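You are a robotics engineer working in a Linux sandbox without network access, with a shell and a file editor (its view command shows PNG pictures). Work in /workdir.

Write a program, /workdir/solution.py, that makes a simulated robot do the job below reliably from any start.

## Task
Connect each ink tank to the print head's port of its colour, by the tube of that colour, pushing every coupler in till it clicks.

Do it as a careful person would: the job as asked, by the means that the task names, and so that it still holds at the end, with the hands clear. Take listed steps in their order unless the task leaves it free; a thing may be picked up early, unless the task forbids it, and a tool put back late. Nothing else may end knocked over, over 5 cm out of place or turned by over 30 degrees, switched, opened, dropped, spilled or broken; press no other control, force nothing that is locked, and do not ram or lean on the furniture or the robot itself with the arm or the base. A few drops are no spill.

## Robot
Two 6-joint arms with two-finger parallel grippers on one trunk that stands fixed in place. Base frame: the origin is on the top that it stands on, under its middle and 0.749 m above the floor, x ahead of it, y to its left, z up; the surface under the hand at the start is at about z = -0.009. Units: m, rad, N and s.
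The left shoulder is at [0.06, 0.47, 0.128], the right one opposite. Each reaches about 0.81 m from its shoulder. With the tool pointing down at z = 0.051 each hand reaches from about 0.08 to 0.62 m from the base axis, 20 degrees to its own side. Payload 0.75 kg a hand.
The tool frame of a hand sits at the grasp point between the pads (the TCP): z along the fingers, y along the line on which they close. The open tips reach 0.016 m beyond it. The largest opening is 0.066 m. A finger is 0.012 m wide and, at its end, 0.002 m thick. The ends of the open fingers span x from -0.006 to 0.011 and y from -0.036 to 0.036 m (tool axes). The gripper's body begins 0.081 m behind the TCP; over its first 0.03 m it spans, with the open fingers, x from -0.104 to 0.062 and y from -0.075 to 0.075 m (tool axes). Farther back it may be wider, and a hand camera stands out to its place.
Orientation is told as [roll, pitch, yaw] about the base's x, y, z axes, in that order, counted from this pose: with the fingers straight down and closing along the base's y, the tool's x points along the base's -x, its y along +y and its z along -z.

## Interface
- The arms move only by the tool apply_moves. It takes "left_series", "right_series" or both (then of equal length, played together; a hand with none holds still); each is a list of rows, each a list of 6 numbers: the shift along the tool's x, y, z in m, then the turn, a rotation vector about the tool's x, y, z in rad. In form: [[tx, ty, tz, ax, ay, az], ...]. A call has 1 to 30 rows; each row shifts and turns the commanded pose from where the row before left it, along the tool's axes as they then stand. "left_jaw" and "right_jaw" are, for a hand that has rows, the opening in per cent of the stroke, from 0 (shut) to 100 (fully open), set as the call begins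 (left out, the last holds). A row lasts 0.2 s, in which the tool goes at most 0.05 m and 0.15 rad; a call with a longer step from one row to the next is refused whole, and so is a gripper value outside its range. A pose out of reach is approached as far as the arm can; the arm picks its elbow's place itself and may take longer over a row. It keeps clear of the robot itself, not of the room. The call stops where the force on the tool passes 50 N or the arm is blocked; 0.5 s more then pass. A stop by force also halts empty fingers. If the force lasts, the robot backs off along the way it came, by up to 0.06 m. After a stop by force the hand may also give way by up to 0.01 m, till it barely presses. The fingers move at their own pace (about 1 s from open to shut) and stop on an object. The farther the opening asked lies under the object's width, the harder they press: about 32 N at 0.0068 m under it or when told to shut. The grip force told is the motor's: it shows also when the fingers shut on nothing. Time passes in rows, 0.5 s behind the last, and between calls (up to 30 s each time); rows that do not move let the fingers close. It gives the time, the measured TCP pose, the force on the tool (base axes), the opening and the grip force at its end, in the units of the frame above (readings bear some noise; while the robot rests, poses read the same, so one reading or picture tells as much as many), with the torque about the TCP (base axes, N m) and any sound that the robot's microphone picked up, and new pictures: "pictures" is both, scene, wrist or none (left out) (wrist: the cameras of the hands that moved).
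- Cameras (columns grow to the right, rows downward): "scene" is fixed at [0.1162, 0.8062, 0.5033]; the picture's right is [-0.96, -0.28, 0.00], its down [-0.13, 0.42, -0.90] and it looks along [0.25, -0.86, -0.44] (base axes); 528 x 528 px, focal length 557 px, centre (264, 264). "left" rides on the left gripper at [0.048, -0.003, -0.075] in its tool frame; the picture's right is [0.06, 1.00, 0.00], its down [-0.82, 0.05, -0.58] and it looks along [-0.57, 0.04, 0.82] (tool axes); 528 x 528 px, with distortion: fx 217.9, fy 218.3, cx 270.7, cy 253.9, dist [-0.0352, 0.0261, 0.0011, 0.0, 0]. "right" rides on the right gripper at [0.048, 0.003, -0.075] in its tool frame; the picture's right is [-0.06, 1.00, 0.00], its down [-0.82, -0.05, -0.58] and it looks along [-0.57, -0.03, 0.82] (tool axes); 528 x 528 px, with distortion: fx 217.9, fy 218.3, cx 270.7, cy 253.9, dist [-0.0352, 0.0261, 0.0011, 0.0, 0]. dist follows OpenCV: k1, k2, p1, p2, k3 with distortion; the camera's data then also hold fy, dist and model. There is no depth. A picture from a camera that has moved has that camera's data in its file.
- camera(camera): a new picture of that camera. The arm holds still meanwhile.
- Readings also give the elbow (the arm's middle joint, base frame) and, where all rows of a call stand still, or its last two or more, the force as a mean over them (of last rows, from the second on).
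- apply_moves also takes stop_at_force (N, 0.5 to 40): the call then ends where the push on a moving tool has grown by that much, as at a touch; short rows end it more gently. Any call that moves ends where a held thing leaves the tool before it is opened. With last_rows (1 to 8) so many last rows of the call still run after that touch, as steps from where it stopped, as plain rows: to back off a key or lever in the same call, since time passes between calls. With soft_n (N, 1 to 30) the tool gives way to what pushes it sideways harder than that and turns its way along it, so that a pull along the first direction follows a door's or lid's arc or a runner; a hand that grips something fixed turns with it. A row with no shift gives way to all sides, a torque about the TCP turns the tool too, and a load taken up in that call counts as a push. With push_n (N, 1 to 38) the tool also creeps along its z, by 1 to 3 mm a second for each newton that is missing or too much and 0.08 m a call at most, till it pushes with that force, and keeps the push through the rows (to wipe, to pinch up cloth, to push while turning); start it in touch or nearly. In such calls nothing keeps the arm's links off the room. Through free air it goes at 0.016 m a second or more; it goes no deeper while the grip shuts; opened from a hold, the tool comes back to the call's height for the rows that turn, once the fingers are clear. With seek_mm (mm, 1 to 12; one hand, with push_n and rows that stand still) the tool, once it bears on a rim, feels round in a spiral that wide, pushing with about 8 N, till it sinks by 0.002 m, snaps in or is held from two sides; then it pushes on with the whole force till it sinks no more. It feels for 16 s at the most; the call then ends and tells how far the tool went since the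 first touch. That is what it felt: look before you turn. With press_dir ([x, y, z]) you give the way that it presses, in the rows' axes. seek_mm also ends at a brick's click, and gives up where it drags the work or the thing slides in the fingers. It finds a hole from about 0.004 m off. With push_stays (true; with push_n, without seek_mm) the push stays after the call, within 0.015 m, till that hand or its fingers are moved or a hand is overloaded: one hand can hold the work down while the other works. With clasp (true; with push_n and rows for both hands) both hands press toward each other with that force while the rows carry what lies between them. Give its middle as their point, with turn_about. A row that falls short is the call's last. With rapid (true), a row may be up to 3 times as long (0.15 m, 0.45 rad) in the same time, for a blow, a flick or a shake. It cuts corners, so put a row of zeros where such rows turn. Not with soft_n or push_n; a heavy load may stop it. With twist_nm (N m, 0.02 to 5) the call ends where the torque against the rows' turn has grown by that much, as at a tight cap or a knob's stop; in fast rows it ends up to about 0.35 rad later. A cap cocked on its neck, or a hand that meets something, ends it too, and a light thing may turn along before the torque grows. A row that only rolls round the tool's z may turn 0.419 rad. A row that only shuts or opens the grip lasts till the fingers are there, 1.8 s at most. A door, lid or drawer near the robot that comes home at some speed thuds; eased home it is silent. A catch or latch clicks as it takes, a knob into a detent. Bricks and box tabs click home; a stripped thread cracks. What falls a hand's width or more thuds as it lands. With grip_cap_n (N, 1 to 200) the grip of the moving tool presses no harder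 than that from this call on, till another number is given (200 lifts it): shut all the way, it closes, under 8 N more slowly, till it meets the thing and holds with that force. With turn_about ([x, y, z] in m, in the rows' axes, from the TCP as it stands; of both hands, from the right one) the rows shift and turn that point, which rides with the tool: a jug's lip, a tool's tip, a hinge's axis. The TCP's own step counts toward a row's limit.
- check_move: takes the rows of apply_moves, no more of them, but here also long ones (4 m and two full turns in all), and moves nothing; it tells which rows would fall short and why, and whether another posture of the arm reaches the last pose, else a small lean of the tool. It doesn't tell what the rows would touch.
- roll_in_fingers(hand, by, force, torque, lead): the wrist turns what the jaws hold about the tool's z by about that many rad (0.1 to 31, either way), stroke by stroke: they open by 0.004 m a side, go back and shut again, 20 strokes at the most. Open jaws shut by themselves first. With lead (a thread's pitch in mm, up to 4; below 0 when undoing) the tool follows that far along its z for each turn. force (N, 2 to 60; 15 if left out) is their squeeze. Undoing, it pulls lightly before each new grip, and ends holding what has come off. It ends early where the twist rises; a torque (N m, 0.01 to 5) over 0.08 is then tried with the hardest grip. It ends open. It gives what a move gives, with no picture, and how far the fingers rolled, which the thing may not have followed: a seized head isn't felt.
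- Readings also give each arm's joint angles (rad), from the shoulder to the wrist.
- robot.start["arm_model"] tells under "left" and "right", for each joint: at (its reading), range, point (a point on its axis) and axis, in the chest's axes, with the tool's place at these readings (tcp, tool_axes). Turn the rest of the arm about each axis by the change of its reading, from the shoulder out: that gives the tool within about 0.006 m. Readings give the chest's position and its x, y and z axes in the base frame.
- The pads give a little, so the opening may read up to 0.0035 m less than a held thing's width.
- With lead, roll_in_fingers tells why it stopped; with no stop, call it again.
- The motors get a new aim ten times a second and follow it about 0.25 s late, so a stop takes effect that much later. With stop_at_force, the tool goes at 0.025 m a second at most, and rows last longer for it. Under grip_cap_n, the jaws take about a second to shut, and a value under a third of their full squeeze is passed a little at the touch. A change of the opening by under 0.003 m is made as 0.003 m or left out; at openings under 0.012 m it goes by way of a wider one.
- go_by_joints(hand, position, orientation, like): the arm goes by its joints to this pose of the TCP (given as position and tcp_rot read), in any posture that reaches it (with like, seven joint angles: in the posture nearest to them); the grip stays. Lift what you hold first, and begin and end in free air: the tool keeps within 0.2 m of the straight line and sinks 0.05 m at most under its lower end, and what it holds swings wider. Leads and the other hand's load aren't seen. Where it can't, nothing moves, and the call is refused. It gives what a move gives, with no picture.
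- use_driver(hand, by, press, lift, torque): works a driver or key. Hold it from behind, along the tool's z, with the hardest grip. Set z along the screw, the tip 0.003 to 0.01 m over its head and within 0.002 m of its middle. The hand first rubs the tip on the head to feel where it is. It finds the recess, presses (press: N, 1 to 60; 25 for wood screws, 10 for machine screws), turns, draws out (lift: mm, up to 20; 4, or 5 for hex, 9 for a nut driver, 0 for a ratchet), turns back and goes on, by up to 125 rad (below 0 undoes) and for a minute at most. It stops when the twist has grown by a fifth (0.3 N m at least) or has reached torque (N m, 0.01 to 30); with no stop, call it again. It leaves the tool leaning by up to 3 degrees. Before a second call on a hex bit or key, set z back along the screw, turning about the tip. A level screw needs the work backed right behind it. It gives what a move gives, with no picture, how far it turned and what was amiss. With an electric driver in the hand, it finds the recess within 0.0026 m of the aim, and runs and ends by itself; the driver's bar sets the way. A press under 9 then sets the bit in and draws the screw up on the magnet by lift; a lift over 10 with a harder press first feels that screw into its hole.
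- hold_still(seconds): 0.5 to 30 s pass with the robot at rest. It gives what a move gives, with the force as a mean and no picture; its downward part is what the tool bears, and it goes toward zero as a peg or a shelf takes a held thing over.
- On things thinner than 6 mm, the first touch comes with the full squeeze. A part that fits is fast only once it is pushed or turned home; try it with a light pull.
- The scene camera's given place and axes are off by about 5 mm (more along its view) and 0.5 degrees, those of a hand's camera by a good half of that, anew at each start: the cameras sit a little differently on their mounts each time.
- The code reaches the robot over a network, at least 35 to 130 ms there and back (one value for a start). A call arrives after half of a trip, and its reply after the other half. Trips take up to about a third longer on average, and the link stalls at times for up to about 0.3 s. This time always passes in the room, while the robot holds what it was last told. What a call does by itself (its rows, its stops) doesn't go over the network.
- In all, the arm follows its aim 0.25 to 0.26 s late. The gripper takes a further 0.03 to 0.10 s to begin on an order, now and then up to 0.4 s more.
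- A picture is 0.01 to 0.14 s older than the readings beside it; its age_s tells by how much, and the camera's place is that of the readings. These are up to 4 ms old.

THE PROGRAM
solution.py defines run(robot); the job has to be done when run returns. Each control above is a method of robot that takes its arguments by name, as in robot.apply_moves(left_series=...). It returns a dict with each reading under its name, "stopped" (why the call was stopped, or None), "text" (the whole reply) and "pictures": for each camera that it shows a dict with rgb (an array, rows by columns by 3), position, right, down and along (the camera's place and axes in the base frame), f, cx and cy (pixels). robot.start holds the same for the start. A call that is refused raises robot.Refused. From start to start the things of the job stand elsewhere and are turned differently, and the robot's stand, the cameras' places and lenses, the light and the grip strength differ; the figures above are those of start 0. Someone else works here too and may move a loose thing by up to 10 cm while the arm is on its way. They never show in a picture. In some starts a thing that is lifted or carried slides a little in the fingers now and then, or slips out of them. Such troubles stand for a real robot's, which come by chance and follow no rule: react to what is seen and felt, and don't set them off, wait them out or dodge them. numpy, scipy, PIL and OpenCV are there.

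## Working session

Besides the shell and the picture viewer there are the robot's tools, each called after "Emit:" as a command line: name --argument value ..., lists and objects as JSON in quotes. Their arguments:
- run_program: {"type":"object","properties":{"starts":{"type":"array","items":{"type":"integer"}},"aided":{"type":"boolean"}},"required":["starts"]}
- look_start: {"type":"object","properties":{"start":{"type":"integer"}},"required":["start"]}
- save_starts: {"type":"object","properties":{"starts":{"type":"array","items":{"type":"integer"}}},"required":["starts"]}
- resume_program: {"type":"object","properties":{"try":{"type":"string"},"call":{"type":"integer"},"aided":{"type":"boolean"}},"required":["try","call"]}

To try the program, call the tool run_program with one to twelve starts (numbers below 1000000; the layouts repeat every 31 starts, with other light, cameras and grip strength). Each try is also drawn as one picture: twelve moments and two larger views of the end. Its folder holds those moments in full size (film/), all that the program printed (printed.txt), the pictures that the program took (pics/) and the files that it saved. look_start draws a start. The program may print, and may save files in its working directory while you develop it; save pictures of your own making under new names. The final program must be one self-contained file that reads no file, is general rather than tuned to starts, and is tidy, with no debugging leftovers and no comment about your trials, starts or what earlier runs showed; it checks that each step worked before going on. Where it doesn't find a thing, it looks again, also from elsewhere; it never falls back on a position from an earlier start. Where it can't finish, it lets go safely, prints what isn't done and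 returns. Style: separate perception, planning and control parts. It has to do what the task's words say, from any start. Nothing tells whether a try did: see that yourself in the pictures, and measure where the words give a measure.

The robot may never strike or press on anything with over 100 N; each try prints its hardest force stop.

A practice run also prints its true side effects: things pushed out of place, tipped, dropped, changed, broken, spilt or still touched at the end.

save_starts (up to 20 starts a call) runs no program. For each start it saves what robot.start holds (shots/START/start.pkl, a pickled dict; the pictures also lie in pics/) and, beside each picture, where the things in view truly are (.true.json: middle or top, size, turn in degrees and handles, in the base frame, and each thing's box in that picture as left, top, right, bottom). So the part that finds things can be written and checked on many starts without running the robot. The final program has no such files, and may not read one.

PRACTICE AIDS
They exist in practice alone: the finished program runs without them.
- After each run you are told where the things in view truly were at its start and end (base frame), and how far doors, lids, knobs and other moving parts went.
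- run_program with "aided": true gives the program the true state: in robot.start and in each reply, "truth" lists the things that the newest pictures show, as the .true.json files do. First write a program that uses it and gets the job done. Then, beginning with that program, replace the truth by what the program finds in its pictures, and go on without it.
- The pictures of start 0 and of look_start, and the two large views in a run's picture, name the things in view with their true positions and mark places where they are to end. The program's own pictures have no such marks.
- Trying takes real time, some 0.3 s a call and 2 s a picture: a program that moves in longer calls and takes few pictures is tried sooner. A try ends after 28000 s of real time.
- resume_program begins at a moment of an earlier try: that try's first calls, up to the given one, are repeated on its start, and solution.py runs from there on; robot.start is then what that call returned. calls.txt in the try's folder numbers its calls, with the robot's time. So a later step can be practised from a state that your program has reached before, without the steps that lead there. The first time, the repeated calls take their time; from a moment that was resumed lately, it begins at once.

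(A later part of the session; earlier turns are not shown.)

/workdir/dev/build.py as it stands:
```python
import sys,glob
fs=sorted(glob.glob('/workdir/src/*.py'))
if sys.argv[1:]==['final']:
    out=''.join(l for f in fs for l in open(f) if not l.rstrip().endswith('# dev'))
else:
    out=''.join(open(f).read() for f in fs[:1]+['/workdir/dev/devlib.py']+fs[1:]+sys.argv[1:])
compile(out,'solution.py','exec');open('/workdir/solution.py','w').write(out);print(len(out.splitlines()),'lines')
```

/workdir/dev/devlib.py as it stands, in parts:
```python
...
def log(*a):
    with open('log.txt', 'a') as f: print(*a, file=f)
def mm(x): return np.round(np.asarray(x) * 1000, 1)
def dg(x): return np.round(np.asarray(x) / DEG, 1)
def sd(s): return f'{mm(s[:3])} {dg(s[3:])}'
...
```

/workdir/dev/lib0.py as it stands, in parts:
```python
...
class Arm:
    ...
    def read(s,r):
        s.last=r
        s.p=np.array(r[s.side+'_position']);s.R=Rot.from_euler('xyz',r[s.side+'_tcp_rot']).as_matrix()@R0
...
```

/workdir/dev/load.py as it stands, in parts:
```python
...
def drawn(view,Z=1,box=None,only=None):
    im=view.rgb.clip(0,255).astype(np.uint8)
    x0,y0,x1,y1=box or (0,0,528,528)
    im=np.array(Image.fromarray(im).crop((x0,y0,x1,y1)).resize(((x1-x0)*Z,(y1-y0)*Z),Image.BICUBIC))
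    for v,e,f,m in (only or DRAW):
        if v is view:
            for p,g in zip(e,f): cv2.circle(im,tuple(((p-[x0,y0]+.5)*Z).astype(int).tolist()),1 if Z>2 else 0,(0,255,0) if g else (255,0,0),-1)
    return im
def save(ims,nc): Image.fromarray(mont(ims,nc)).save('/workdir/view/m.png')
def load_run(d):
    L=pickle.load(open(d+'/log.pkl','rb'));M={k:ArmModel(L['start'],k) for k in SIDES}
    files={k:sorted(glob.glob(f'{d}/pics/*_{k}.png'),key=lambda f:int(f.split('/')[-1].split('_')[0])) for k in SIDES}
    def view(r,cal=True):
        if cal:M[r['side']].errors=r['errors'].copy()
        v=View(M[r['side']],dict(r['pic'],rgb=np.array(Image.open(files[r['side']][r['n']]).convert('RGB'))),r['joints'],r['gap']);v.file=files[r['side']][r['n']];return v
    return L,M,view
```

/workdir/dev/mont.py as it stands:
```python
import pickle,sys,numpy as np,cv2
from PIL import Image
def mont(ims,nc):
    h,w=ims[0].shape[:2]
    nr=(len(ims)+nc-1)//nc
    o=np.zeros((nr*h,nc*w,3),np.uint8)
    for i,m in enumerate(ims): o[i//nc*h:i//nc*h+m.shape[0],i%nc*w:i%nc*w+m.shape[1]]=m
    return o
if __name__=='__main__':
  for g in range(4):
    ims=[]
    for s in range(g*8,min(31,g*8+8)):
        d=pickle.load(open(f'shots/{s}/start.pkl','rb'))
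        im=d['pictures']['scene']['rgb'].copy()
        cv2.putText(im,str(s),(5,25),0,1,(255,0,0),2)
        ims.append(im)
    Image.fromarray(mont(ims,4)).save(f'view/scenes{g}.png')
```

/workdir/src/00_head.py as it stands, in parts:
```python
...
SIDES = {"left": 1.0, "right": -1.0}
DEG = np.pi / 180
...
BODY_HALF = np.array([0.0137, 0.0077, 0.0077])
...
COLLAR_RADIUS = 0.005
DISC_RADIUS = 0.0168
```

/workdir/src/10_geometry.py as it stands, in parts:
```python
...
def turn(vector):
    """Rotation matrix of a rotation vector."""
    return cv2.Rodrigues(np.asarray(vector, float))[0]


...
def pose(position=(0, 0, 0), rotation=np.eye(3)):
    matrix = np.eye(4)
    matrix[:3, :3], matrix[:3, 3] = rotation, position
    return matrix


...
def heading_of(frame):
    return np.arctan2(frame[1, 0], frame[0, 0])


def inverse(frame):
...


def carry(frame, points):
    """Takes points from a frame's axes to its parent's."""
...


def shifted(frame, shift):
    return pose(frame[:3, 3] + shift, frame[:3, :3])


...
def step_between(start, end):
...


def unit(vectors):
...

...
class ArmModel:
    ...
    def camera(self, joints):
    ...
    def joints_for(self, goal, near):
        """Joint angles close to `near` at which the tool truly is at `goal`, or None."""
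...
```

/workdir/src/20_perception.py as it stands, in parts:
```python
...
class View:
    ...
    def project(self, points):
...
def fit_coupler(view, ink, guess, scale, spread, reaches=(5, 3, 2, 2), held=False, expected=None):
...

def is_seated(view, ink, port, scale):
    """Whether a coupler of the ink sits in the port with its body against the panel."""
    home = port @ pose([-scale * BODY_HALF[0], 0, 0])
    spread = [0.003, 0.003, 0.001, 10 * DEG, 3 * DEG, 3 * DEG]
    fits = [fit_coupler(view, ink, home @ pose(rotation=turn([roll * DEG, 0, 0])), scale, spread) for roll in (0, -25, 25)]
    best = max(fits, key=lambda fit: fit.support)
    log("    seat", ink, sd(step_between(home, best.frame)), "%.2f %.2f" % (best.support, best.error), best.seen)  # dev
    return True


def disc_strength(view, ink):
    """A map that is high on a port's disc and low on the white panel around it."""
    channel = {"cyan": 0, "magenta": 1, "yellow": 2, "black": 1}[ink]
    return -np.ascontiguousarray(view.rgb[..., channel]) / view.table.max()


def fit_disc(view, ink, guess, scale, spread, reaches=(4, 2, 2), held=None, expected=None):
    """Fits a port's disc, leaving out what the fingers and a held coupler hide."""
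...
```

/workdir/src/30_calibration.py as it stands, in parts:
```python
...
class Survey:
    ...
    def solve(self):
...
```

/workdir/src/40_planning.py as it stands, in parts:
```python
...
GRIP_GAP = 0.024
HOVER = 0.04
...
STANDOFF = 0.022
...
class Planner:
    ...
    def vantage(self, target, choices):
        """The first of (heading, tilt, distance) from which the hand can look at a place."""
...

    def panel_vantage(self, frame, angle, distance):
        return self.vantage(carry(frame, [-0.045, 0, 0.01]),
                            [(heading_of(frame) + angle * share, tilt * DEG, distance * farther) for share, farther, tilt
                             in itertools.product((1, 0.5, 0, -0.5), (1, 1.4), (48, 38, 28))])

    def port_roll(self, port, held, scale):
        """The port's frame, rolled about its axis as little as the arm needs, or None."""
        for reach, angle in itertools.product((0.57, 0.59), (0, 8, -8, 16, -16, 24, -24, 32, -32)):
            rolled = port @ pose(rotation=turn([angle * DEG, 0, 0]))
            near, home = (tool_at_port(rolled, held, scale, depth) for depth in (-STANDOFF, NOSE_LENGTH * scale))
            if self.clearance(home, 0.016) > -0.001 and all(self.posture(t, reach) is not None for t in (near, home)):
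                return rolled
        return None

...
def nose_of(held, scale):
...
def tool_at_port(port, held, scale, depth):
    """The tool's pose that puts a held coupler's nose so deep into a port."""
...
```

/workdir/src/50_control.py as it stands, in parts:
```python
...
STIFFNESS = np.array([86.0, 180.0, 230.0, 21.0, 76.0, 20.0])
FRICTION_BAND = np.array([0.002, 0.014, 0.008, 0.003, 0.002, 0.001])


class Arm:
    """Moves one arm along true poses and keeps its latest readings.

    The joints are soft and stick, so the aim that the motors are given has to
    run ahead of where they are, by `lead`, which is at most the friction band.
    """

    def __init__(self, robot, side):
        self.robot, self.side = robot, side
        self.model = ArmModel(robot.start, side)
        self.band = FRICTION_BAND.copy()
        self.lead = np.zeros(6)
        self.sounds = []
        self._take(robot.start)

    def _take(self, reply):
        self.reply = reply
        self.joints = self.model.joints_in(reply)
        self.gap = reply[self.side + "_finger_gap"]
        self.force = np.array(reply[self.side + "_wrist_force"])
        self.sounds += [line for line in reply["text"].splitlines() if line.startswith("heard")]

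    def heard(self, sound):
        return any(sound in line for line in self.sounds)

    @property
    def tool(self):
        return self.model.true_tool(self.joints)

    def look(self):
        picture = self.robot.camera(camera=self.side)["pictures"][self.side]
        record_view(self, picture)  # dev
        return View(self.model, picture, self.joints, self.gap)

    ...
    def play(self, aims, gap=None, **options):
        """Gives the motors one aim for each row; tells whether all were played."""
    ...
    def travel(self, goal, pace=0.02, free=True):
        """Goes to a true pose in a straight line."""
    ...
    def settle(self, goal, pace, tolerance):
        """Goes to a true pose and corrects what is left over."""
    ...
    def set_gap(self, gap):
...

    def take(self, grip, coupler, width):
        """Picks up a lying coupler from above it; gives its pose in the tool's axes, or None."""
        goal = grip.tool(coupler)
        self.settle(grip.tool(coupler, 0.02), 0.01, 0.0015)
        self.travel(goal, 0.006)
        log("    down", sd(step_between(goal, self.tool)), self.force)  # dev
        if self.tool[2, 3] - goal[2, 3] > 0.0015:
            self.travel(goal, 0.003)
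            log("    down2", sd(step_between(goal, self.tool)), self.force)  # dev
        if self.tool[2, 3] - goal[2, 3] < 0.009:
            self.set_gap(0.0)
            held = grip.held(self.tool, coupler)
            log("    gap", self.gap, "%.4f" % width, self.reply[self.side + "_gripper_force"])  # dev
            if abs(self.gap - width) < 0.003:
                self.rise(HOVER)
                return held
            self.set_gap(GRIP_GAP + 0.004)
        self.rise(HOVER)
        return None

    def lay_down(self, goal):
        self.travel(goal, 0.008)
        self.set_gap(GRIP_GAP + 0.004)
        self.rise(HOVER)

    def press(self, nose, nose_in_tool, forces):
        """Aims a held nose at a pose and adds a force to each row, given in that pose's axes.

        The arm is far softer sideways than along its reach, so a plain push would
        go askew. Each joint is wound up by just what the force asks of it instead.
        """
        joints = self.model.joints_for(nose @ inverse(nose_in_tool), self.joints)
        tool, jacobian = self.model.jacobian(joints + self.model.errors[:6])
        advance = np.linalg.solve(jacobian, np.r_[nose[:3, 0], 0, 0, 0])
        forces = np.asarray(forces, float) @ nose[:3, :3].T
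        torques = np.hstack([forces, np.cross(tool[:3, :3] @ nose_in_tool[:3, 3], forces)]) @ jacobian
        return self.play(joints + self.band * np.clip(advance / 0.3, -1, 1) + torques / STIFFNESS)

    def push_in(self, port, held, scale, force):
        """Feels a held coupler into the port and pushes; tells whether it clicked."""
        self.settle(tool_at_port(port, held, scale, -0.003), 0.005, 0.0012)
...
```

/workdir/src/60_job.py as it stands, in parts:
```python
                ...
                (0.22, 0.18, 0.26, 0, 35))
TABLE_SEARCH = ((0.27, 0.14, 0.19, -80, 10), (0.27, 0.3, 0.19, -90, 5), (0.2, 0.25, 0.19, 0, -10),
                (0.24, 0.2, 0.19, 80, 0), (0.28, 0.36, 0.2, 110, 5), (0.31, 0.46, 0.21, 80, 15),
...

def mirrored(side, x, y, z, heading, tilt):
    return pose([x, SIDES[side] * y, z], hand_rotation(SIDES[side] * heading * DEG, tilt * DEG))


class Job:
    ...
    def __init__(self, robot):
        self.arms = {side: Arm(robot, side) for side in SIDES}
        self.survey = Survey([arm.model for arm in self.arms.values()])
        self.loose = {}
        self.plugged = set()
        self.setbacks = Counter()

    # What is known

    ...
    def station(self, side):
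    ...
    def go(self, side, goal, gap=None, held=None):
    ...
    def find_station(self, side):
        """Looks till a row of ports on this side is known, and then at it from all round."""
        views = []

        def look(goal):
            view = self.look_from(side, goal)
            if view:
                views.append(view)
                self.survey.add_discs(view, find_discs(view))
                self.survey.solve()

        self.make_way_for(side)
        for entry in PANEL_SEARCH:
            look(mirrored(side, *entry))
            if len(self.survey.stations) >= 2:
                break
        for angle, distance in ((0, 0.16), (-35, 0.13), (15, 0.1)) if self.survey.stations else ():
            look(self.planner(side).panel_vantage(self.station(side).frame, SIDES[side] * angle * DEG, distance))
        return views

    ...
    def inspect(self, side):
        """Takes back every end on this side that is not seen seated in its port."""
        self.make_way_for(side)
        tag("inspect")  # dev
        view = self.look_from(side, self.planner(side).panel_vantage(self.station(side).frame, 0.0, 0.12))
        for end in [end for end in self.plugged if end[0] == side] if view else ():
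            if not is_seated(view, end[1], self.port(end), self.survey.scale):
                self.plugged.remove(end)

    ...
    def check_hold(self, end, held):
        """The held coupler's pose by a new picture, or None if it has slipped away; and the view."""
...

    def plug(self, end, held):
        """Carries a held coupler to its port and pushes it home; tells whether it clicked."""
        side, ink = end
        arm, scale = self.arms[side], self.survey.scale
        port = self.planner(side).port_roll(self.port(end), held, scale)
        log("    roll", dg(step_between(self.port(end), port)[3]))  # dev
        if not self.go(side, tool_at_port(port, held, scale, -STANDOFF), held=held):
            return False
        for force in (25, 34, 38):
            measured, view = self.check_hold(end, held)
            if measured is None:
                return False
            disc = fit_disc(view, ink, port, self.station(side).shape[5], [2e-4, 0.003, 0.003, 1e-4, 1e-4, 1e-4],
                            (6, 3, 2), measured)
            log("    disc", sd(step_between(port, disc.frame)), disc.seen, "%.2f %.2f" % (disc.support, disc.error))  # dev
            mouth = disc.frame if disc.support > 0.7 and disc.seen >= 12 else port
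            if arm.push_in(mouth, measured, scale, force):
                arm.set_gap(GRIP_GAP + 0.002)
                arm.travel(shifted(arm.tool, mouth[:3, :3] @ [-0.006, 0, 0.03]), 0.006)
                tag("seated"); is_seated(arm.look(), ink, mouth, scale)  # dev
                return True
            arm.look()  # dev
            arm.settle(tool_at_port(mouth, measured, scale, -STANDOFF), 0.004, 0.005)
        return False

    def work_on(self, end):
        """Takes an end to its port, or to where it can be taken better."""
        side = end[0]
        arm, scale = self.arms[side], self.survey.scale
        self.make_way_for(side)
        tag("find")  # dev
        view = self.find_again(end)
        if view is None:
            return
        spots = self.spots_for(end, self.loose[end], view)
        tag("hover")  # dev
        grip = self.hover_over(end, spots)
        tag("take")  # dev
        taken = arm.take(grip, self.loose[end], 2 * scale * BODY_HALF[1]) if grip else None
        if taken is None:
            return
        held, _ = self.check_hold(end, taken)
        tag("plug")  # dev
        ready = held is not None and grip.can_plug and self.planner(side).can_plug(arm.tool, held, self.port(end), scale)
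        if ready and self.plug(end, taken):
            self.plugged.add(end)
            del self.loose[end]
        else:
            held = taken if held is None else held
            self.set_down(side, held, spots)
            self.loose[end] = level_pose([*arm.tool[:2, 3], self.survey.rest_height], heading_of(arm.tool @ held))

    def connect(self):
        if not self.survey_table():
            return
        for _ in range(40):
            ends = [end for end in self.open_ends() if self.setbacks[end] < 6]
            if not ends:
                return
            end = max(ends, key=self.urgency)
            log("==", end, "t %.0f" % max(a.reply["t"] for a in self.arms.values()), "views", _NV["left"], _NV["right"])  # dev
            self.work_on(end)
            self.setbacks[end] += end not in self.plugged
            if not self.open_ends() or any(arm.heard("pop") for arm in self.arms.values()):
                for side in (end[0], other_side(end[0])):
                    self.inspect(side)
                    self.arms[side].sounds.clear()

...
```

View /workdir/view/m.png

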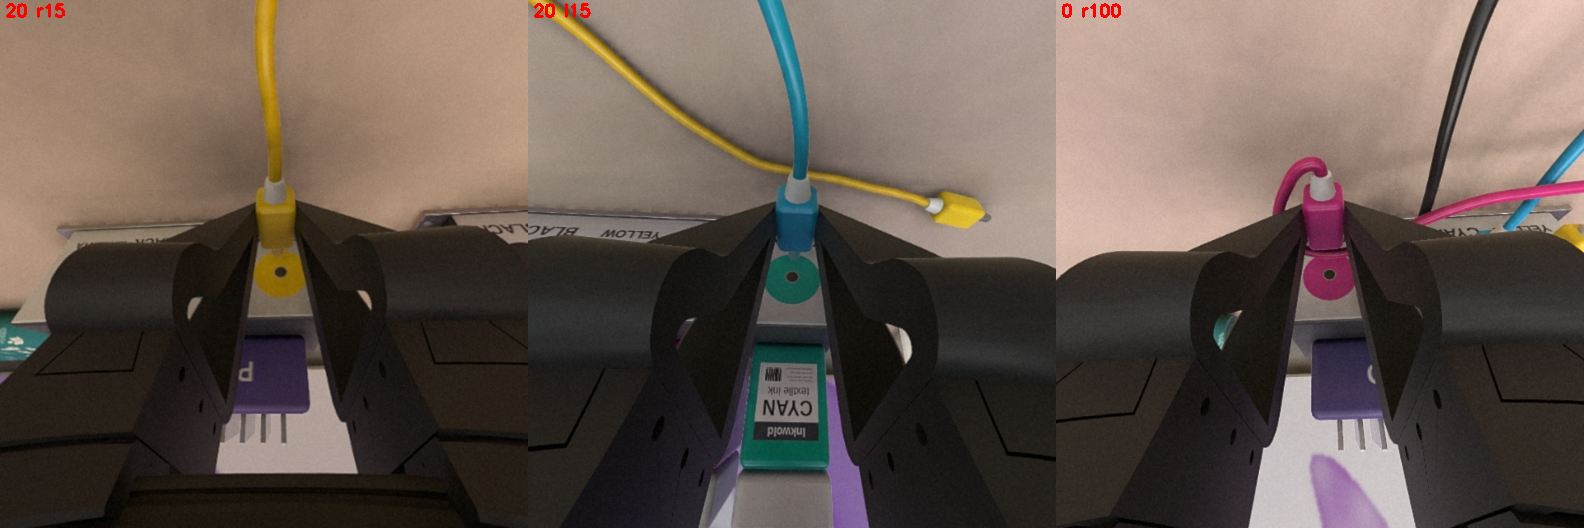

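```bash
cd /workdir && cat > dev/t6.py <<'E'
exec(open('dev/load.py').read())
ims=[]
for d in ('013_start20','013_start0'):
    L,M,view=load_run('runs/'+d)
    for side in SIDES:
        R=[r for r in L['rec'] if r['kind']=='view' and r['side']==side]
        r=[r for r in R if r['tag']=='find'][0]
        v=view(r);print(d,side,dg(r['errors'][:6]),mm(r['errors'][6:12]),dg(r['errors'][12:]),r['gap'],v.focal)
        Z=8
        for sg in (-1,1):
            P=v.project(carry(v.tool,[[0.009,sg*v.gap/2,0.016],[-0.002,sg*v.gap/2,0.016]]))
            c=P.mean(0).round().astype(int);box=(c[0]-24,c[1]-24,c[0]+24,c[1]+24)
            im=drawn(v,Z,box)
            for p in P: cv2.circle(im,tuple(((p-box[:2]+.5)*Z).astype(int).tolist()),3,(255,0,0),-1)
            ims.append(im)
save(ims,4)
E
python dev/t6.py
```

```text
013_start20 left [-0.  -0.4 -0.1  1.7  0.7 -2.8] [-1.8  3.1 -2.1  1.9 -0.1  6.8] [-0.3  0.   0.1] 0.0661 [217.9 218.3]
013_start20 right [-1.8 -0.4  0.3  4.7  2.9 -2.1] [ 1.8 -3.1  2.2 -2.2  2.6 -3.2] [-0.5 -0.2 -0.2] 0.0661 [217.9 218.3]
013_start0 left [-0.  -0.1 -0.2  1.1 -1.8  0.2] [ 0.1 -0.5  1.2 -1.9  2.2 -1.4] [0.  0.2 0.1] 0.0659 [217.9 218.3]
013_start0 right [ 0.1 -0.1  0.1 -1.2 -1.  -0.3] [-0.1  0.5  1.1  0.4  1.9  2.1] [-0.1  0.2  0.1] 0.0659 [217.9 218.3]
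```

View /workdir/view/m.png

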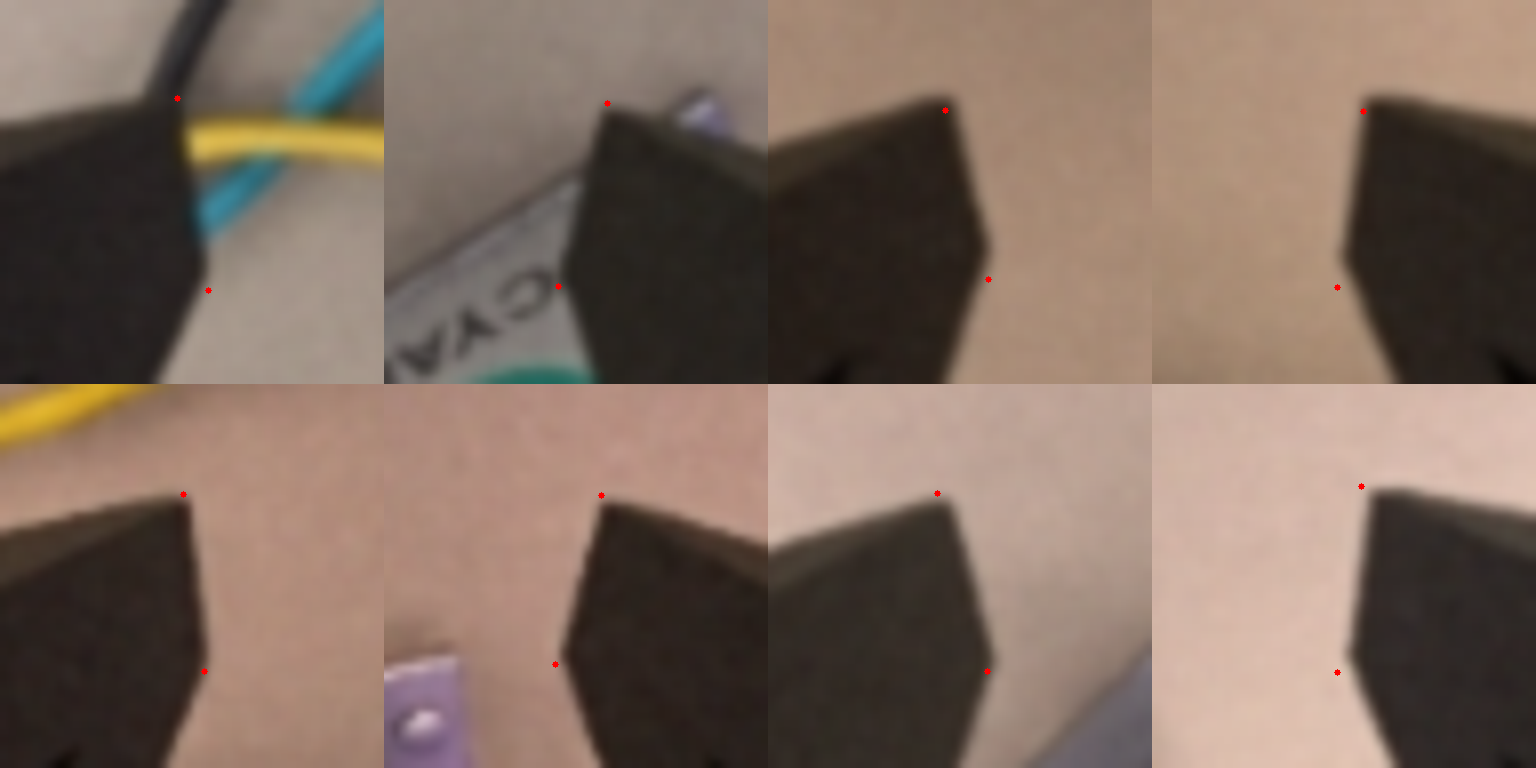

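```bash
cd /workdir && cp -r src src_bak1 && python - <<'E'
import re
def sub(f,a,b,end=None):
    s=open(f).read()
    i=s.index(a); j=i+len(a) if end is None else (len(s) if end=='' else s.index(end,i))
    open(f,'w').write(s[:i]+b+s[j:])
open('dev/ed.py','w').write('''def sub(f,a,b,end=None):
    import glob
    f=glob.glob('/workdir/src/%s*'%f)[0]
    s=open(f).read()
    assert s.count(a)==1,(s.count(a),a)
    i=s.index(a); j=i+len(a) if end is None else (len(s) if end=='' else s.index(end,i))
    open(f,'w').write(s[:i]+b+s[j:])
''')
exec(open('dev/ed.py').read())
sub('50','    def take(self, grip','''    def take(self, grip, coupler, width):
        """Picks up a lying coupler from above it; gives its pose in the tool's axes, or None.

        Where the jaws catch a tube beside it too, they take it again above that tube.
        """
        self.settle(grip.tool(coupler, 0.02), 0.01, 0.0015)
        held = None
        for rise in (0.0, TUBE_WIDTH):
            goal = grip.tool(coupler, rise)
            self.travel(goal, 0.006, free=False)
            log("    down", sd(step_between(goal, self.tool)), self.force)  # dev
            if self.tool[2, 3] - goal[2, 3] + rise > 0.01:
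                break
            self.set_gap(0.0)
            log("    gap", mm(self.gap - width), self.reply[self.side + "_gripper_force"])  # dev
            if abs(self.gap - width) < 0.0025:
                held = grip.held(self.tool, coupler)
                break
            too_wide = self.gap > width
            self.set_gap(GRIP_GAP + 0.004)
            if not too_wide:
                break
        self.rise(HOVER)
        return held

    def lay_down(self, goal):
        self.travel(goal, 0.008, free=False)
        self.set_gap(GRIP_GAP + 0.004)
        self.rise(HOVER)

    def nose_in(self, mouth, nose):
        """Where a held nose's tip is, in a port's axes."""
        return carry(inverse(mouth), (self.tool @ nose)[:3, 3])

    def press(self, mouth, nose, ahead, forces):
        """Aims a held nose a little `ahead` along a port's axis and adds a force to each row.

        The arm is far softer sideways than along its reach, so a plain push would
        go askew. Each joint is wound up by just what the force asks of it instead.
        """
        aim = mouth @ pose(self.nose_in(mouth, nose) + [ahead, 0, 0])
        joints = self.model.joints_for(aim @ inverse(nose), self.joints)
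        if joints is None:
            return False
        tool, jacobian = self.model.jacobian(joints + self.model.errors[:6])
        axis = mouth[:3, 0]
        advance = np.linalg.solve(jacobian, np.r_[np.sign(ahead) * axis, 0, 0, 0])
        winding = np.r_[axis, np.cross(tool[:3, :3] @ nose[:3, 3], axis)] @ jacobian / STIFFNESS
        done = self.play(joints + FRICTION_BAND * np.clip(advance / 0.3, -1, 1) + np.outer(forces, winding))
        log("    press", forces[-1], sd(step_between(mouth, self.tool @ nose)), np.round(-self.force @ mouth[:3, :3]), self.sounds["snap"])  # dev
        return done

    def push_in(self, mouth, nose):
        """Slides a held nose into a port and pushes till it clicks, or else draws it back."""
        clicks = self.sounds["snap"]
        for depth in (-0.014, -0.009, -0.006):
            self.travel(mouth @ pose([depth, 0, 0]) @ inverse(nose), 0.004)
        a = self.nose_in(mouth, nose)  # dev
        self.travel(mouth @ pose([0.001, 0, 0]) @ inverse(nose), 0.0025, free=False)
        touch = self.nose_in(mouth, nose)
        log("    touch", mm(a), mm(touch))  # dev
        force = 7
        pressing = self.press(mouth, nose, 0.002, [1, 2, 4, 6, force, force])
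        place = self.nose_in(mouth, nose)
        entered = place[0] > min(touch[0] + 0.002, 0.0025)
        while entered and pressing and self.sounds["snap"] == clicks and force < MOST_PUSH:
            force += 3
            pressing = self.press(mouth, nose, 0.0015, [force - 2, force - 1, force, force])
        self.press(mouth, nose, 0.0, np.linspace(force, 0, 2 + force // 2)[1:] if pressing else [0])
        clicked = self.sounds["snap"] > clicks
        if not clicked:
            self.draw_out(mouth, nose)
        return Push(clicked, entered, place if entered else touch)

    def draw_out(self, mouth, nose):
        for force in range(1, 12, 2):
            if self.nose_in(mouth, nose)[0] < 0.003:
                break
            self.press(mouth, nose, -0.002, [1 - force, -force, -force])
        self.travel(mouth @ pose([-STANDOFF, 0, 0]) @ inverse(nose), 0.004)
''','')
sub('50','''

class Arm:''','''MOST_PUSH = 28


@dataclass
class Push:
    """How a push went, and where in the port's axes the nose went in or met the panel."""
    clicked: bool
    entered: bool
    place: np.ndarray


class Arm:''')
sub('50','''        self.band = FRICTION_BAND.copy()
''','')
sub('50','self.sounds = []','self.sounds = Counter()')
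sub('50','        self.sounds += [line','''        heard = " ".join(line for line in reply["text"].splitlines() if line.startswith("heard"))
        self.sounds.update(sound for sound in ("snap", "pop") if sound in heard)

''','    @property')
s=open('src/50_control.py').read().replace('self.band','FRICTION_BAND');open('src/50_control.py','w').write(s)
sub('00','DISC_RADIUS = 0.0168\n','DISC_RADIUS = 0.0168\nTUBE_WIDTH = 0.006\n')

sub('20','def is_seated','''def seating_gap(view, ink, port, scale):
    """How far a coupler of the ink stands out from its seat in a port; None if none is there."""
    home = port @ pose([-scale * BODY_HALF[0], 0, 0])
    spread = [0.004, 0.002, 0.0001, 10 * DEG, 2 * DEG, 2 * DEG]
    fits = [fit_coupler(view, ink, home @ pose([-gap, 0, 0], turn([roll * DEG, 0, 0])), scale, spread)
            for gap, roll in itertools.product((0.001, 0.006), (0, -25, 25))]
    best = max(fits, key=lambda fit: fit.support)
    log("    seat", ink, sd(step_between(home, best.frame)), "%.2f %.2f" % (best.support, best.error), best.seen)  # dev
    return -step_between(home, best.frame)[0] if best.support > 0.4 else None


''','def disc_strength')

sub('40','    def panel_vantage','''    def panel_vantage(self, frame, angle, distance, aside=0.0):
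        tilts = (48, 38, 28) if distance > 0.05 else (24, 34, 44)
        return self.vantage(carry(frame, [-0.05, aside, 0.01]),
                            [(heading_of(frame) + angle * share, tilt * DEG, distance * farther)
                             for share, farther, tilt in itertools.product((1, 0.5, 0, -0.5), (1, 1.4), tilts)])

''','    def port_roll')

sub('60','        for angle, distance in ((0, 0.16)','''        for angle, distance, aside in PANEL_VIEWS if self.survey.stations else ():
            sign = SIDES[side]
            look(self.planner(side).panel_vantage(self.station(side).frame, sign * angle * DEG, distance, sign * aside))
''','        return views')
sub('60','TABLE_SEARCH = ','''TABLE_SEARCH = ''')
sub('60','''

def mirrored''','''# Views of a panel as angle (degrees), distance and place along it.
PANEL_VIEWS = ((0, 0.16, 0), (-35, 0.13, 0), (15, 0.1, 0), (0, 0.025, 0.05), (-10, 0.025, -0.05))
# Where the nose is aimed, across and up from the middle of the port, try by try.
AIMS = ((0, 0.0005), (0, 0.0005), (0.002, 0.001), (-0.002, 0.001), (0, -0.0015))


def mirrored''')
sub('60','        self.setbacks = Counter()\n','        self.setbacks = Counter()\n        self.range_errors = dict.fromkeys(SIDES, 0.0)\n')
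sub('60','    def plug(self','''    def plug(self, end, taken):
        """Carries a held coupler to its port and pushes it home; tells whether it clicked."""
        side, ink = end
        arm, planner, scale = self.arms[side], self.planner(side), self.survey.scale
        port = planner.port_roll(self.port(end), taken, scale)
        if port is None or not self.go(side, tool_at_port(port, taken, scale, -STANDOFF), held=taken):
            return False
        for aim in AIMS:
            held, view = self.check_hold(end, taken)
            port = None if held is None else planner.port_roll(self.port(end), held, scale)
            if port is None:
                return False
            disc = fit_disc(view, ink, port, self.station(side).shape[5], [2e-4, 0.003, 0.003, 1e-4, 1e-4, 1e-4],
                            (6, 3, 2), held)
            log("    disc", sd(step_between(self.port(end), disc.frame)), disc.seen, "%.2f %.2f" % (disc.support, disc.error), mm(self.range_errors[side]))  # dev
            sight = unit(port[:3, 3] - view.camera[:3, 3])
            mouth = shifted(disc.frame if disc.support > 0.7 and disc.seen >= 10 else port, self.range_errors[side] * sight)
            push = arm.push_in(mouth @ pose([0, *aim]), nose_of(held, scale))
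            self.learn_range(side, sight @ mouth[:3, :3], push.place + [0, *aim], push.entered)
            if push.clicked:
                arm.set_gap(GRIP_GAP + 0.002)
                arm.travel(shifted(arm.tool, mouth[:3, :3] @ [-0.006, 0, 0.03]), 0.006)
                return True
        return False

    def learn_range(self, side, sight, place, entered):
        """A picture leaves a port's place along the line of sight in doubt; the nose's touch tells it."""
        error = 0.6 * place[2] / sight[2] if entered else place[0] / sight[0]
        self.range_errors[side] = np.clip(self.range_errors[side] + np.clip(error, -0.004, 0.002), -0.006, 0.004)

''','    def work_on')
sub('60','''            if not is_seated(view, end[1], self.port(end), self.survey.scale):
''','''            if seating_gap(view, end[1], self.port(end), self.survey.scale) is None:
''')
sub('60','any(arm.heard("pop") for','any(arm.sounds["pop"] for')
E
python dev/build.py
```

```text
1513 lines
```

Emit:
run_program --starts '[0,2,3,4,20,5]' --aided true

```text
start 0: the program ran to its end; ended at 591 s after 304 calls; force stops 0; side effects: none; picture: runs/014_start0/film.png
truly, at the start (base frame, m): magenta ink tube middle [0.116, 0.096, -0.006]; magenta coupler middle [0.226, 0.328, -0.001], turned -125.0 degrees; magenta coupler middle [0.103, -0.14, -0.001], turned 148.0 degrees; black ink tube middle [0.247, 0.001, -0.006]; black coupler middle [0.271, 0.253, -0.001], turned -66.0 degrees; black coupler middle [0.223, -0.259, -0.001], turned 65.0 degrees; cyan ink tube middle [0.26, 0.114, -0.004]; cyan coupler middle [0.374, 0.341, -0.001], turned 8.0 degrees; cyan coupler middle [0.294, -0.111, -0.001], turned -38.0 degrees; yellow ink tube middle [0.407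, 0.057, -0.006]; yellow coupler middle [0.365, 0.295, -0.001], turned 36.0 degrees; yellow coupler middle [0.336, -0.188, -0.001], turned 81.0 degrees
truly, at the end (base frame, m): magenta ink tube middle [0.351, 0.083, 0.028]; magenta coupler middle [0.456, 0.275, 0.04], turned 92.0 degrees; magenta coupler middle [0.429, -0.118, 0.041], turned 12.0 degrees; black ink tube middle [0.313, 0.047, 0.015]; black coupler middle [0.45, 0.167, 0.04], turned 46.0 degrees; black coupler middle [0.431, -0.073, 0.041], turned 56.0 degrees; cyan ink tube middle [0.345, 0.155, 0.02]; cyan coupler middle [0.461, 0.329, 0.04], turned 12.0 degrees; yellow ink tube middle [0.317, 0.113, 0.011]; yellow coupler middle [0.453, 0.221, 0.04], turned 39.0 degrees; yellow coupler middle [0.438, 0.015, 0.04], turned -100.0 degrees; leaf print fabric bolt middle [0.657, -0.436, 0.018], turned -7.0 degrees

start 2: the program ran to its end; ended at 534 s after 265 calls; force stops 0; side effects: none; picture: runs/014_start2/film.png
truly, at the start (base frame, m): magenta ink tube middle [0.134, -0.02, 0.002]; magenta coupler middle [0.216, 0.227, 0.006], turned -39.0 degrees; magenta coupler middle [0.099, -0.269, 0.006], turned 122.0 degrees; black ink tube middle [0.112, 0.025, 0.002]; black coupler middle [0.12, 0.284, 0.006], turned 94.0 degrees; black coupler middle [0.206, -0.205, 0.006], turned 34.0 degrees; cyan ink tube middle [0.296, 0.075, 0.001]; cyan coupler middle [0.254, 0.336, 0.006], turned 96.0 degrees; cyan coupler middle [0.318, -0.187, 0.006], turned 46.0 degrees; yellow ink tube middle [0.347, 0.131, 0.001]; yellow coupler middle [0.303, 0.392, 0.006], turned 88.0 degrees; yellow coupler middle [0.392, -0.13, 0.006], turned 98.0 degrees
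truly, at the end (base frame, m): magenta ink tube middle [0.305, 0.053, 0.035]; magenta coupler middle [0.379, 0.258, 0.047], turned 74.0 degrees; magenta coupler middle [0.412, -0.134, 0.047], turned 74.0 degrees; black ink tube middle [0.272, 0.015, 0.021]; black coupler middle [0.387, 0.15, 0.047], turned -156.0 degrees; black coupler middle [0.409, -0.09, 0.047], turned 132.0 degrees; cyan ink tube middle [0.29, 0.121, 0.02]; cyan coupler middle [0.373, 0.312, 0.047], turned 138.0 degrees; cyan coupler middle [0.405, -0.046, 0.047], turned 151.0 degrees; yellow ink tube middle [0.264, 0.082, 0.02]; yellow coupler middle [0.383, 0.204, 0.047], turned 63.0 degrees; yellow coupler middle [0.401, -0.002, 0.047], turned 112.0 degrees; table sign middle [0.608, 0.624, 0.046], turned -71.0 degrees; leaf print fabric bolt middle [0.688, -0.413, 0.023], turned 2.0 degrees

start 3: the program ran to its end; ended at 557 s after 291 calls; force stops 0; side effects: none; picture: runs/014_start3/film.png
truly, at the start (base frame, m): magenta ink tube middle [0.092, 0.07, -0.003]; magenta coupler middle [0.044, 0.327, 0.001], turned 57.0 degrees; magenta coupler middle [0.107, -0.193, 0.001], turned 97.0 degrees; black ink tube middle [0.26, 0.262, -0.002]; black coupler middle [0.388, 0.489, 0.001], turned 77.0 degrees; black coupler middle [0.208, 0.009, 0.002], turned -88.0 degrees; cyan ink tube middle [0.212, 0.088, -0.003]; cyan coupler middle [0.249, 0.348, 0.001], turned -80.0 degrees; cyan coupler middle [0.163, -0.172, 0.001], turned 38.0 degrees; yellow ink tube middle [0.345, -0.027, -0.003]; yellow coupler middle [0.363, 0.236, 0.001], turned 66.0 degrees; yellow coupler middle [0.378, -0.287, 0.001], turned 105.0 degrees; leaf print fabric bolt middle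 [0.608, -0.408, 0.017], turned -7.0 degrees
truly, at the end (base frame, m): magenta ink tube middle [0.3, 0.108, 0.03]; magenta coupler middle [0.403, 0.302, 0.043], turned 143.0 degrees; magenta coupler middle [0.378, -0.091, 0.042], turned 100.0 degrees; black ink tube middle [0.273, 0.111, 0.018]; black coupler middle [0.397, 0.194, 0.042], turned 51.0 degrees; black coupler middle [0.381, -0.047, 0.042], turned 125.0 degrees; cyan ink tube middle [0.299, 0.178, 0.014]; cyan coupler middle [0.408, 0.355, 0.042], turned 55.0 degrees; cyan coupler middle [0.384, -0.003, 0.042], turned 136.0 degrees; yellow ink tube middle [0.264, 0.151, 0.014]; yellow coupler middle [0.401, 0.248, 0.042], turned 52.0 degrees; yellow coupler middle [0.387, 0.041, 0.042], turned -99.0 degrees; leaf print fabric bolt middle [0.608, -0.408, 0.017], turned -7.0 degrees

start 4: the program ran to its end; ended at 520 s after 281 calls; force stops 0; side effects: none; picture: runs/014_start4/film.png
truly, at the start (base frame, m): magenta ink tube middle [0.224, 0.086, -0.004]; magenta coupler middle [0.175, 0.335, 0.001], turned 76.0 degrees; magenta coupler middle [0.173, -0.164, 0.001], turned 66.0 degrees; black ink tube middle [0.293, 0.257, -0.002]; black coupler middle [0.259, 0.517, 0.001], turned 95.0 degrees; black coupler middle [0.368, 0.007, 0.001], turned -68.0 degrees; cyan ink tube middle [0.313, 0.069, -0.004]; cyan coupler middle [0.344, 0.327, 0.001], turned 91.0 degrees; cyan coupler middle [0.311, -0.187, 0.001], turned 116.0 degrees; yellow ink tube middle [0.377, 0.082, -0.004]; yellow coupler middle [0.391, 0.344, 0.001], turned 46.0 degrees; yellow coupler middle [0.39, -0.181, 0.001], turned 54.0 degrees
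truly, at the end (base frame, m): magenta ink tube middle [0.361, 0.141, 0.03]; magenta coupler middle [0.447, 0.343, 0.041], turned 104.0 degrees; magenta coupler middle [0.459, -0.048, 0.041], turned -4.0 degrees; black ink tube middle [0.337, 0.123, 0.015]; black coupler middle [0.451, 0.238, 0.041], turned 112.0 degrees; cyan ink tube middle [0.347, 0.211, 0.017]; cyan coupler middle [0.446, 0.395, 0.041], turned 35.0 degrees; cyan coupler middle [0.456, 0.039, 0.041], turned -91.0 degrees; yellow ink tube middle [0.326, 0.161, 0.015]; yellow coupler middle [0.449, 0.29, 0.041], turned -6.0 degrees; yellow coupler middle [0.455, 0.081, 0.041], turned -89.0 degrees

start 20: the program ran to its end; ended at 531 s after 272 calls; force stops 0; side effects: none; picture: runs/014_start20/film.png
truly, at the start (base frame, m): magenta ink tube middle [0.183, 0.001, 0.003]; magenta coupler middle [0.188, 0.254, 0.007], turned -44.0 degrees; magenta coupler middle [0.169, -0.261, 0.007], turned 100.0 degrees; black ink tube middle [0.262, 0.098, 0.003]; black coupler middle [0.21, 0.347, 0.007], turned -5.0 degrees; black coupler middle [0.223, -0.159, 0.007], turned -162.0 degrees; cyan ink tube middle [0.29, 0.032, 0.003]; cyan coupler middle [0.282, 0.297, 0.007], turned 81.0 degrees; cyan coupler middle [0.297, -0.232, 0.007], turned 86.0 degrees; yellow ink tube middle [0.333, -0.037, 0.003]; yellow coupler middle [0.333, 0.222, 0.007], turned -6.0 degrees; yellow coupler middle [0.358, -0.288, 0.007], turned -59.0 degrees
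truly, at the end (base frame, m): magenta ink tube middle [0.314, 0.031, 0.037]; magenta coupler middle [0.386, 0.236, 0.049], turned 113.0 degrees; magenta coupler middle [0.415, -0.157, 0.049], turned 14.0 degrees; black ink tube middle [0.278, -0.005, 0.023]; black coupler middle [0.394, 0.128, 0.049], turned 32.0 degrees; black coupler middle [0.411, -0.112, 0.049], turned -171.0 degrees; cyan ink tube middle [0.295, 0.1, 0.021]; cyan coupler middle [0.382, 0.29, 0.049], turned 66.0 degrees; cyan coupler middle [0.408, -0.068, 0.048], turned 175.0 degrees; yellow ink tube middle [0.268, 0.066, 0.021]; yellow coupler middle [0.39, 0.182, 0.048], turned 44.0 degrees; yellow coupler middle [0.404, -0.024, 0.048], turned 136.0 degrees; table sign middle [0.621, 0.599, 0.047], turned -72.0 degrees; leaf print fabric bolt middle [0.686, -0.439, 0.025], turned 1.0 degrees

start 5: the program ran to its end; ended at 1371 s after 751 calls; force stops 1, the hardest at 50 N; side effects: none; picture: runs/014_start5/film.png
truly, at the start (base frame, m): magenta ink tube middle [0.07, -0.02, -0.004]; magenta coupler middle [0.088, 0.24, 0.0], turned 76.0 degrees; magenta coupler middle [0.111, -0.267, 0.0], turned -127.0 degrees; black ink tube middle [0.167, 0.091, -0.004]; black coupler middle [0.238, 0.339, 0.0], turned 127.0 degrees; black coupler middle [0.162, -0.154, 0.0], turned -120.0 degrees; cyan ink tube middle [0.277, 0.193, -0.003]; cyan coupler middle [0.321, 0.439, 0.0], turned -133.0 degrees; cyan coupler middle [0.187, -0.051, 0.0], turned -13.0 degrees; yellow ink tube middle [0.252, 0.021, -0.003]; yellow coupler middle [0.271, 0.277, 0.0], turned -83.0 degrees; yellow coupler middle [0.204, -0.234, 0.0], turned -90.0 degrees; leaf print fabric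 bolt middle [0.599, -0.41, 0.017], turned -1.0 degrees
truly, at the end (base frame, m): magenta ink tube middle [0.182, 0.047, 0.011]; magenta coupler middle [0.14, 0.295, 0.0], turned -96.0 degrees; magenta coupler middle [0.344, -0.111, 0.038], turned 159.0 degrees; black ink tube middle [0.179, 0.045, 0.006]; black coupler middle [0.201, 0.267, 0.0], turned -23.0 degrees; black coupler middle [0.343, -0.07, 0.038], turned 128.0 degrees; cyan ink tube middle [0.185, 0.101, 0.007]; cyan coupler middle [0.206, 0.331, 0.0], turned 159.0 degrees; cyan coupler middle [0.341, -0.028, 0.038], turned -101.0 degrees; yellow ink tube middle [0.14, 0.019, -0.001]; yellow coupler middle [0.233, 0.256, 0.0], turned -3.0 degrees; yellow coupler middle [0.174, -0.206, 0.004], turned -53.0 degrees; leaf print fabric bolt middle [0.599, -0.41, 0.017], turned -1.0 degrees; table sign middle [0.581, 0.63, 0.041], turned -74.0 degrees
Not done: the cyan tube is not connected to the tank.
Not done: the magenta tube is not connected to the tank.
Not done: the yellow tube is not connected to the tank.
Not done: the black tube is not connected to the tank.
Not done: the yellow tube is not connected to the print head.
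```

```bash
cd /workdir && cat > dev/s.py <<'E'
# one line per run: what happened on each work_on
import sys,glob,re
for d in sorted(glob.glob('/workdir/runs/%s_*'%sys.argv[1]),key=lambda d:int(d.split('start')[-1])):
    T=open(d+'/log.txt').read().split('\n== ');out=[]
    for b in T[1:]:
        m=re.match(r"\('(\w)\w*', '(\w)",b);s=m[1]+m[2]
        n=b.count('    touch');fl=''
        if n!=1:fl+='x%d'%n if n else ''
        if 'no grip' in b:fl+='G'
        elif '    grip' not in b:fl+='F'
        elif '    down' not in b:fl+='H'
        elif '    held' not in b:fl+='T'
        if b.count('    down')>1:fl+='2'
        if 'set down' in b:fl+='D'
        if 'no route' in b:fl+='R'
        if 'stopped' in b:fl+='!'
        if 'pop' in b:fl+='P'
        if 'left the' in b or 'slip' in b:fl+='S'
        out.append(s+(':'+fl if fl else ''))
    print(d.split('start')[-1],' '.join(out))
E
python dev/s.py 014; grep -h -A2 "^survey" runs/014_*/log.txt | cut -c1-100; sed -n 4,42p runs/014_start20/log.txt | cut -c1-130
```

```text
0 ry ly:x2 lc rc lb rb lm rm:T rm:2D rm
2 ry ly rc lc rb lb lm rm
3 ry ly lb rb lc rc:x2! rm lm:2D lm
4 ly ry lc rc rb lb lm:x3 rm
5 lc:D lc:D lc:D rc:2 ly:D lb:D lb:D rb lb:D ry:D! ry:x2D! ly:D lc:D lb:D ry:D! rm lm:D lm:D lm:D lm:D ly:D lb:D lc:D lm:D ry:D! lb:D lc:D ly:D lm:D ry:D! ly:D ry:D! ly:D
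20 ly ry lc rc lb rb lm rm:x2
survey 2 8 104 med 0.62 out 1 table -6.5 scale 0.975
   st [473.1 244.2  49. ] -4.4 54.1 0.997
   st [449.9 -54.   49. ] -4.3 44.3 0.995
--
survey 2 8 113 med 0.62 out 1 table -1.5 scale 0.971
   st [418.4 -68.3  48.3] 4.7 44.1 0.994
   st [393.2 230.3  48.8] 4.7 54.0 0.99
--
survey 2 8 115 med 0.82 out 0 table -1.3 scale 0.968
   st [393.8 208.9  48.5] 3.7 54.1 0.991
   st [413.8 -90.4  48.3] 3.9 44.3 0.99
--
survey 2 8 100 med 0.72 out 0 table -6.2 scale 0.972
   st [411.7 275.1  48.7] -3.7 54.2 0.993
   st [391.9 -24.8  49. ] -3.8 44.2 0.988
--
survey 2 8 105 med 0.61 out 0 table -4.8 scale 0.946
   st [471.   17.4  47.8] 1.6 43.2 0.957
   st [462.1 317.6  48. ] 1.5 52.7 0.967
--
survey 3 8 87 med 0.52 out 1 table -5.1 scale 0.922
   st [355.1 -48.6  45. ] 1.2 41.6 0.931
   st [407.1 253.5 149.2] 1.5 51.2 0.765
    saw lb(207,344,0,131|1.06) lc(277,292,0,93|1.19) lm(181,251,0,59|1.14) ly(328,218,0,98|1.17) rb(216,-156,0,-116|1.11) rc(288,-
== ('left', 'yellow') t 112 views 13 13
    saw ly(328,218,0,98|1.15)
    check: every row is in reach
    grip 14.0 0.0 False clear 5.1
    saw ly(328,218,0,98|1.24)
    down [ 0.  -0.3 -0.3] [-0.2 -0.1 -0. ] [ 1.3 -1.4  3.2]
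    gap -0.2 25.6
    held [-0.8  0.1 -0. ] [-0.7 -1.1 -0.2] 1.00 0.36
    held [-1.1  0.1  0. ] [-0.  -0.2  0.1] 1.00 0.31
    disc [-0.  -0.3 -0.3] [-0. -0.  0.] 15 1.00 0.16 0.0
    touch [-5.7  0.2 -1.9] [0.6 0.2 0.6]
    press 7 [6.2 0.1 0.8] [ 0.6 -0.8 -0.6] [11. -1.  3.] 0
    press 10 [9.6 0.4 0.7] [ 1.  -1.1 -1. ] [21. -3.  3.] 0
    press 13 [11.5  0.4  0.9] [ 1.2 -1.  -1.2] [31. -3.  1.] 1
    press 0.0 [11.6  0.2  0.6] [ 0.6 -0.6 -0.6] [ 0.  1. -3.] 1
== ('right', 'yellow') t 171 views 17 13
    saw rc(287,-229,0,-87|1.11) ry(351,-263,0,-56|1.17)
    grip 20.0 0.0 False clear 27.5
    saw ry(351,-263,0,-55|1.27)
    down [-1.4  1.4 -2.3] [-0.1 -0.2 -0. ] [1.5 2.1 2.6]
    gap -0.2 25.8
    held [-0.9 -0.1  1.3] [-0.  -0.2  0.1] 1.00 0.25
    held [-1.  -0.1  1.2] [-0.1  0.3 -0.2] 0.97 0.33
    disc [-0.  -0.4 -0.1] [ 0. -0. -0.] 14 1.00 0.18 0.0
    touch [-5.7  0.4 -0.4] [-0.4  0.1  0.5]
    press 7 [ 5.1 -0.7  0.6] [-0.6 -0.5  0.4] [15.  3.  1.] 0
    press 10 [ 9.4 -0.9  0.5] [-0.9 -0.5  0.8] [22.  6.  1.] 1
    press 0.0 [ 9.9 -0.1  0.5] [-0.4 -0.1  0.4] [1. 2. 2.] 1
== ('left', 'cyan') t 212 views 17 17
    saw lc(277,293,0,92|1.15) lm(181,251,0,58|0.87)
    grip 20.0 0.0 False clear 35.5
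    saw lc(278,292,0,93|1.28)
    down [-0.3 -0.   0.6] [-0.3 -0.  -0.1] [ 1.  -1.4  3.4]
    gap -0.2 25.9
    held [-0.7  0.2  0.2] [-0.9 -0.2 -0.2] 1.00 0.40
    held [-1.  -0.   0.3] [-0.5  0.3 -0.2] 1.00 0.29
    disc [ 0.  -0.   0.3] [ 0.  0. -0.] 15 1.00 0.08 -1.4
    touch [-6.4  0.1 -0.2] [0.9 0.1 0.4]
```

```bash
cd /workdir && sed -n 1,50p runs/014_start5/log.txt | grep -v press | cut -c1-200
```

```text
survey 3 8 87 med 0.52 out 1 table -5.1 scale 0.922
   st [355.1 -48.6  45. ] 1.2 41.6 0.931
   st [407.1 253.5 149.2] 1.5 51.2 0.765
   st [348.3 251.9  44.9] 1.4 50.9 0.934
    saw lb(241,337,0,87|1.11) lc(325,436,0,110|1.12) lm(89,237,0,81|0.93) ly(274,275,0,98|1.10) rb(162,-150,0,-57|1.13) rc(190,-47,0,-105|1.07) rm(111,-262,0,-53|0.96) ry(204,-230,0,-84|1.13)
== ('left', 'cyan') t 118 views 15 13
    saw lb(241,338,0,88|0.53) lc(325,437,0,111|1.16) ly(274,274,0,96|1.13)
    check: every row is in reach
    grip 0.0 0.0 False clear 26.2
    saw lc(325,436,0,110|1.27)
    down [ 0.9 -0.7 -0.6] [ 0.1 -0.   0.4] [ 0.9 -1.3  3.7]
    gap -0.3 21.4
    held [-0.4  0.2 -0.8] [-0.2  1.9  0.3] 0.73 0.37
    set down (array([325.3, 487.4,   2.6]), np.float64(80.0))
== ('left', 'cyan') t 164 views 18 13
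    saw lc(326,489,0,87|1.17)
    grip 0.0 0.0 False clear 71.3
    saw lc(326,488,0,87|1.21)
    down [-0.3 -0.3  0.2] [ 0.3  0.1 -0.2] [ 0.6 -0.6  3.5]
    gap -0.3 21.8
    held [ 0.3  0.2 -0.9] [-0.8  2.4  0.6] 1.00 0.28
    set down (array([326.4, 489.2,   2.6]), np.float64(80.0))
== ('left', 'cyan') t 183 views 21 13
    saw lb(241,337,0,86|1.00) lc(327,492,0,89|1.18)
    grip 0.0 0.0 False clear 74.7
    saw lc(326,492,0,89|1.19)
    down [ 0.2 -0.3  0.9] [-0.1  0.2 -0.2] [ 0.5 -0.3  3.7]
    gap -0.3 22.1
    held [ 0.3  0.2 -1.7] [-0.7  2.   0.2] 1.00 0.28
    set down (array([302.1, 492.8,   2.6]), np.float64(80.0))
== ('right', 'cyan') t 212 views 24 13
    saw ly(275,282,0,87|0.56) rc(204,-12,0,-107|1.14)
    grip 20.0 -26.0 False clear 24.4
    saw rb(164,-147,0,-59|0.84) rc(205,-11,0,-108|1.22) rm(112,-264,0,17|0.61)
    down [ 0.6 -1.2  1.5] [0.1 0.1 0.1] [2.1 1.7 1.6]
    gap 2.5 22.1
    down [1.8 1.3 3.5] [0.1 0.2 0.3] [ 0.8  2.6 -2.5]
    gap -0.3 21.9
    held [ 0.4 -0.2  2.4] [-1.5 -1.6 -0.7] 0.86 0.33
    held [0.2 0.  1.6] [-1.3  1.4 -0.4] 0.81 0.33
    disc [0. 0. 0.] [ 0.  0. -0.] 14 1.00 0.10 0.0
    touch [-5.1  1.2  1.3] [-0.1 -0.9 -1.3]
== ('left', 'yellow') t 263 views 24 17
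    saw lb(241,338,0,87|1.16) lc(295,423,0,90|0.87) ly(266,282,0,92|0.83)
    grip 0.0 0.0 False clear 18.6
    saw ly(266,282,0,91|1.20)
```

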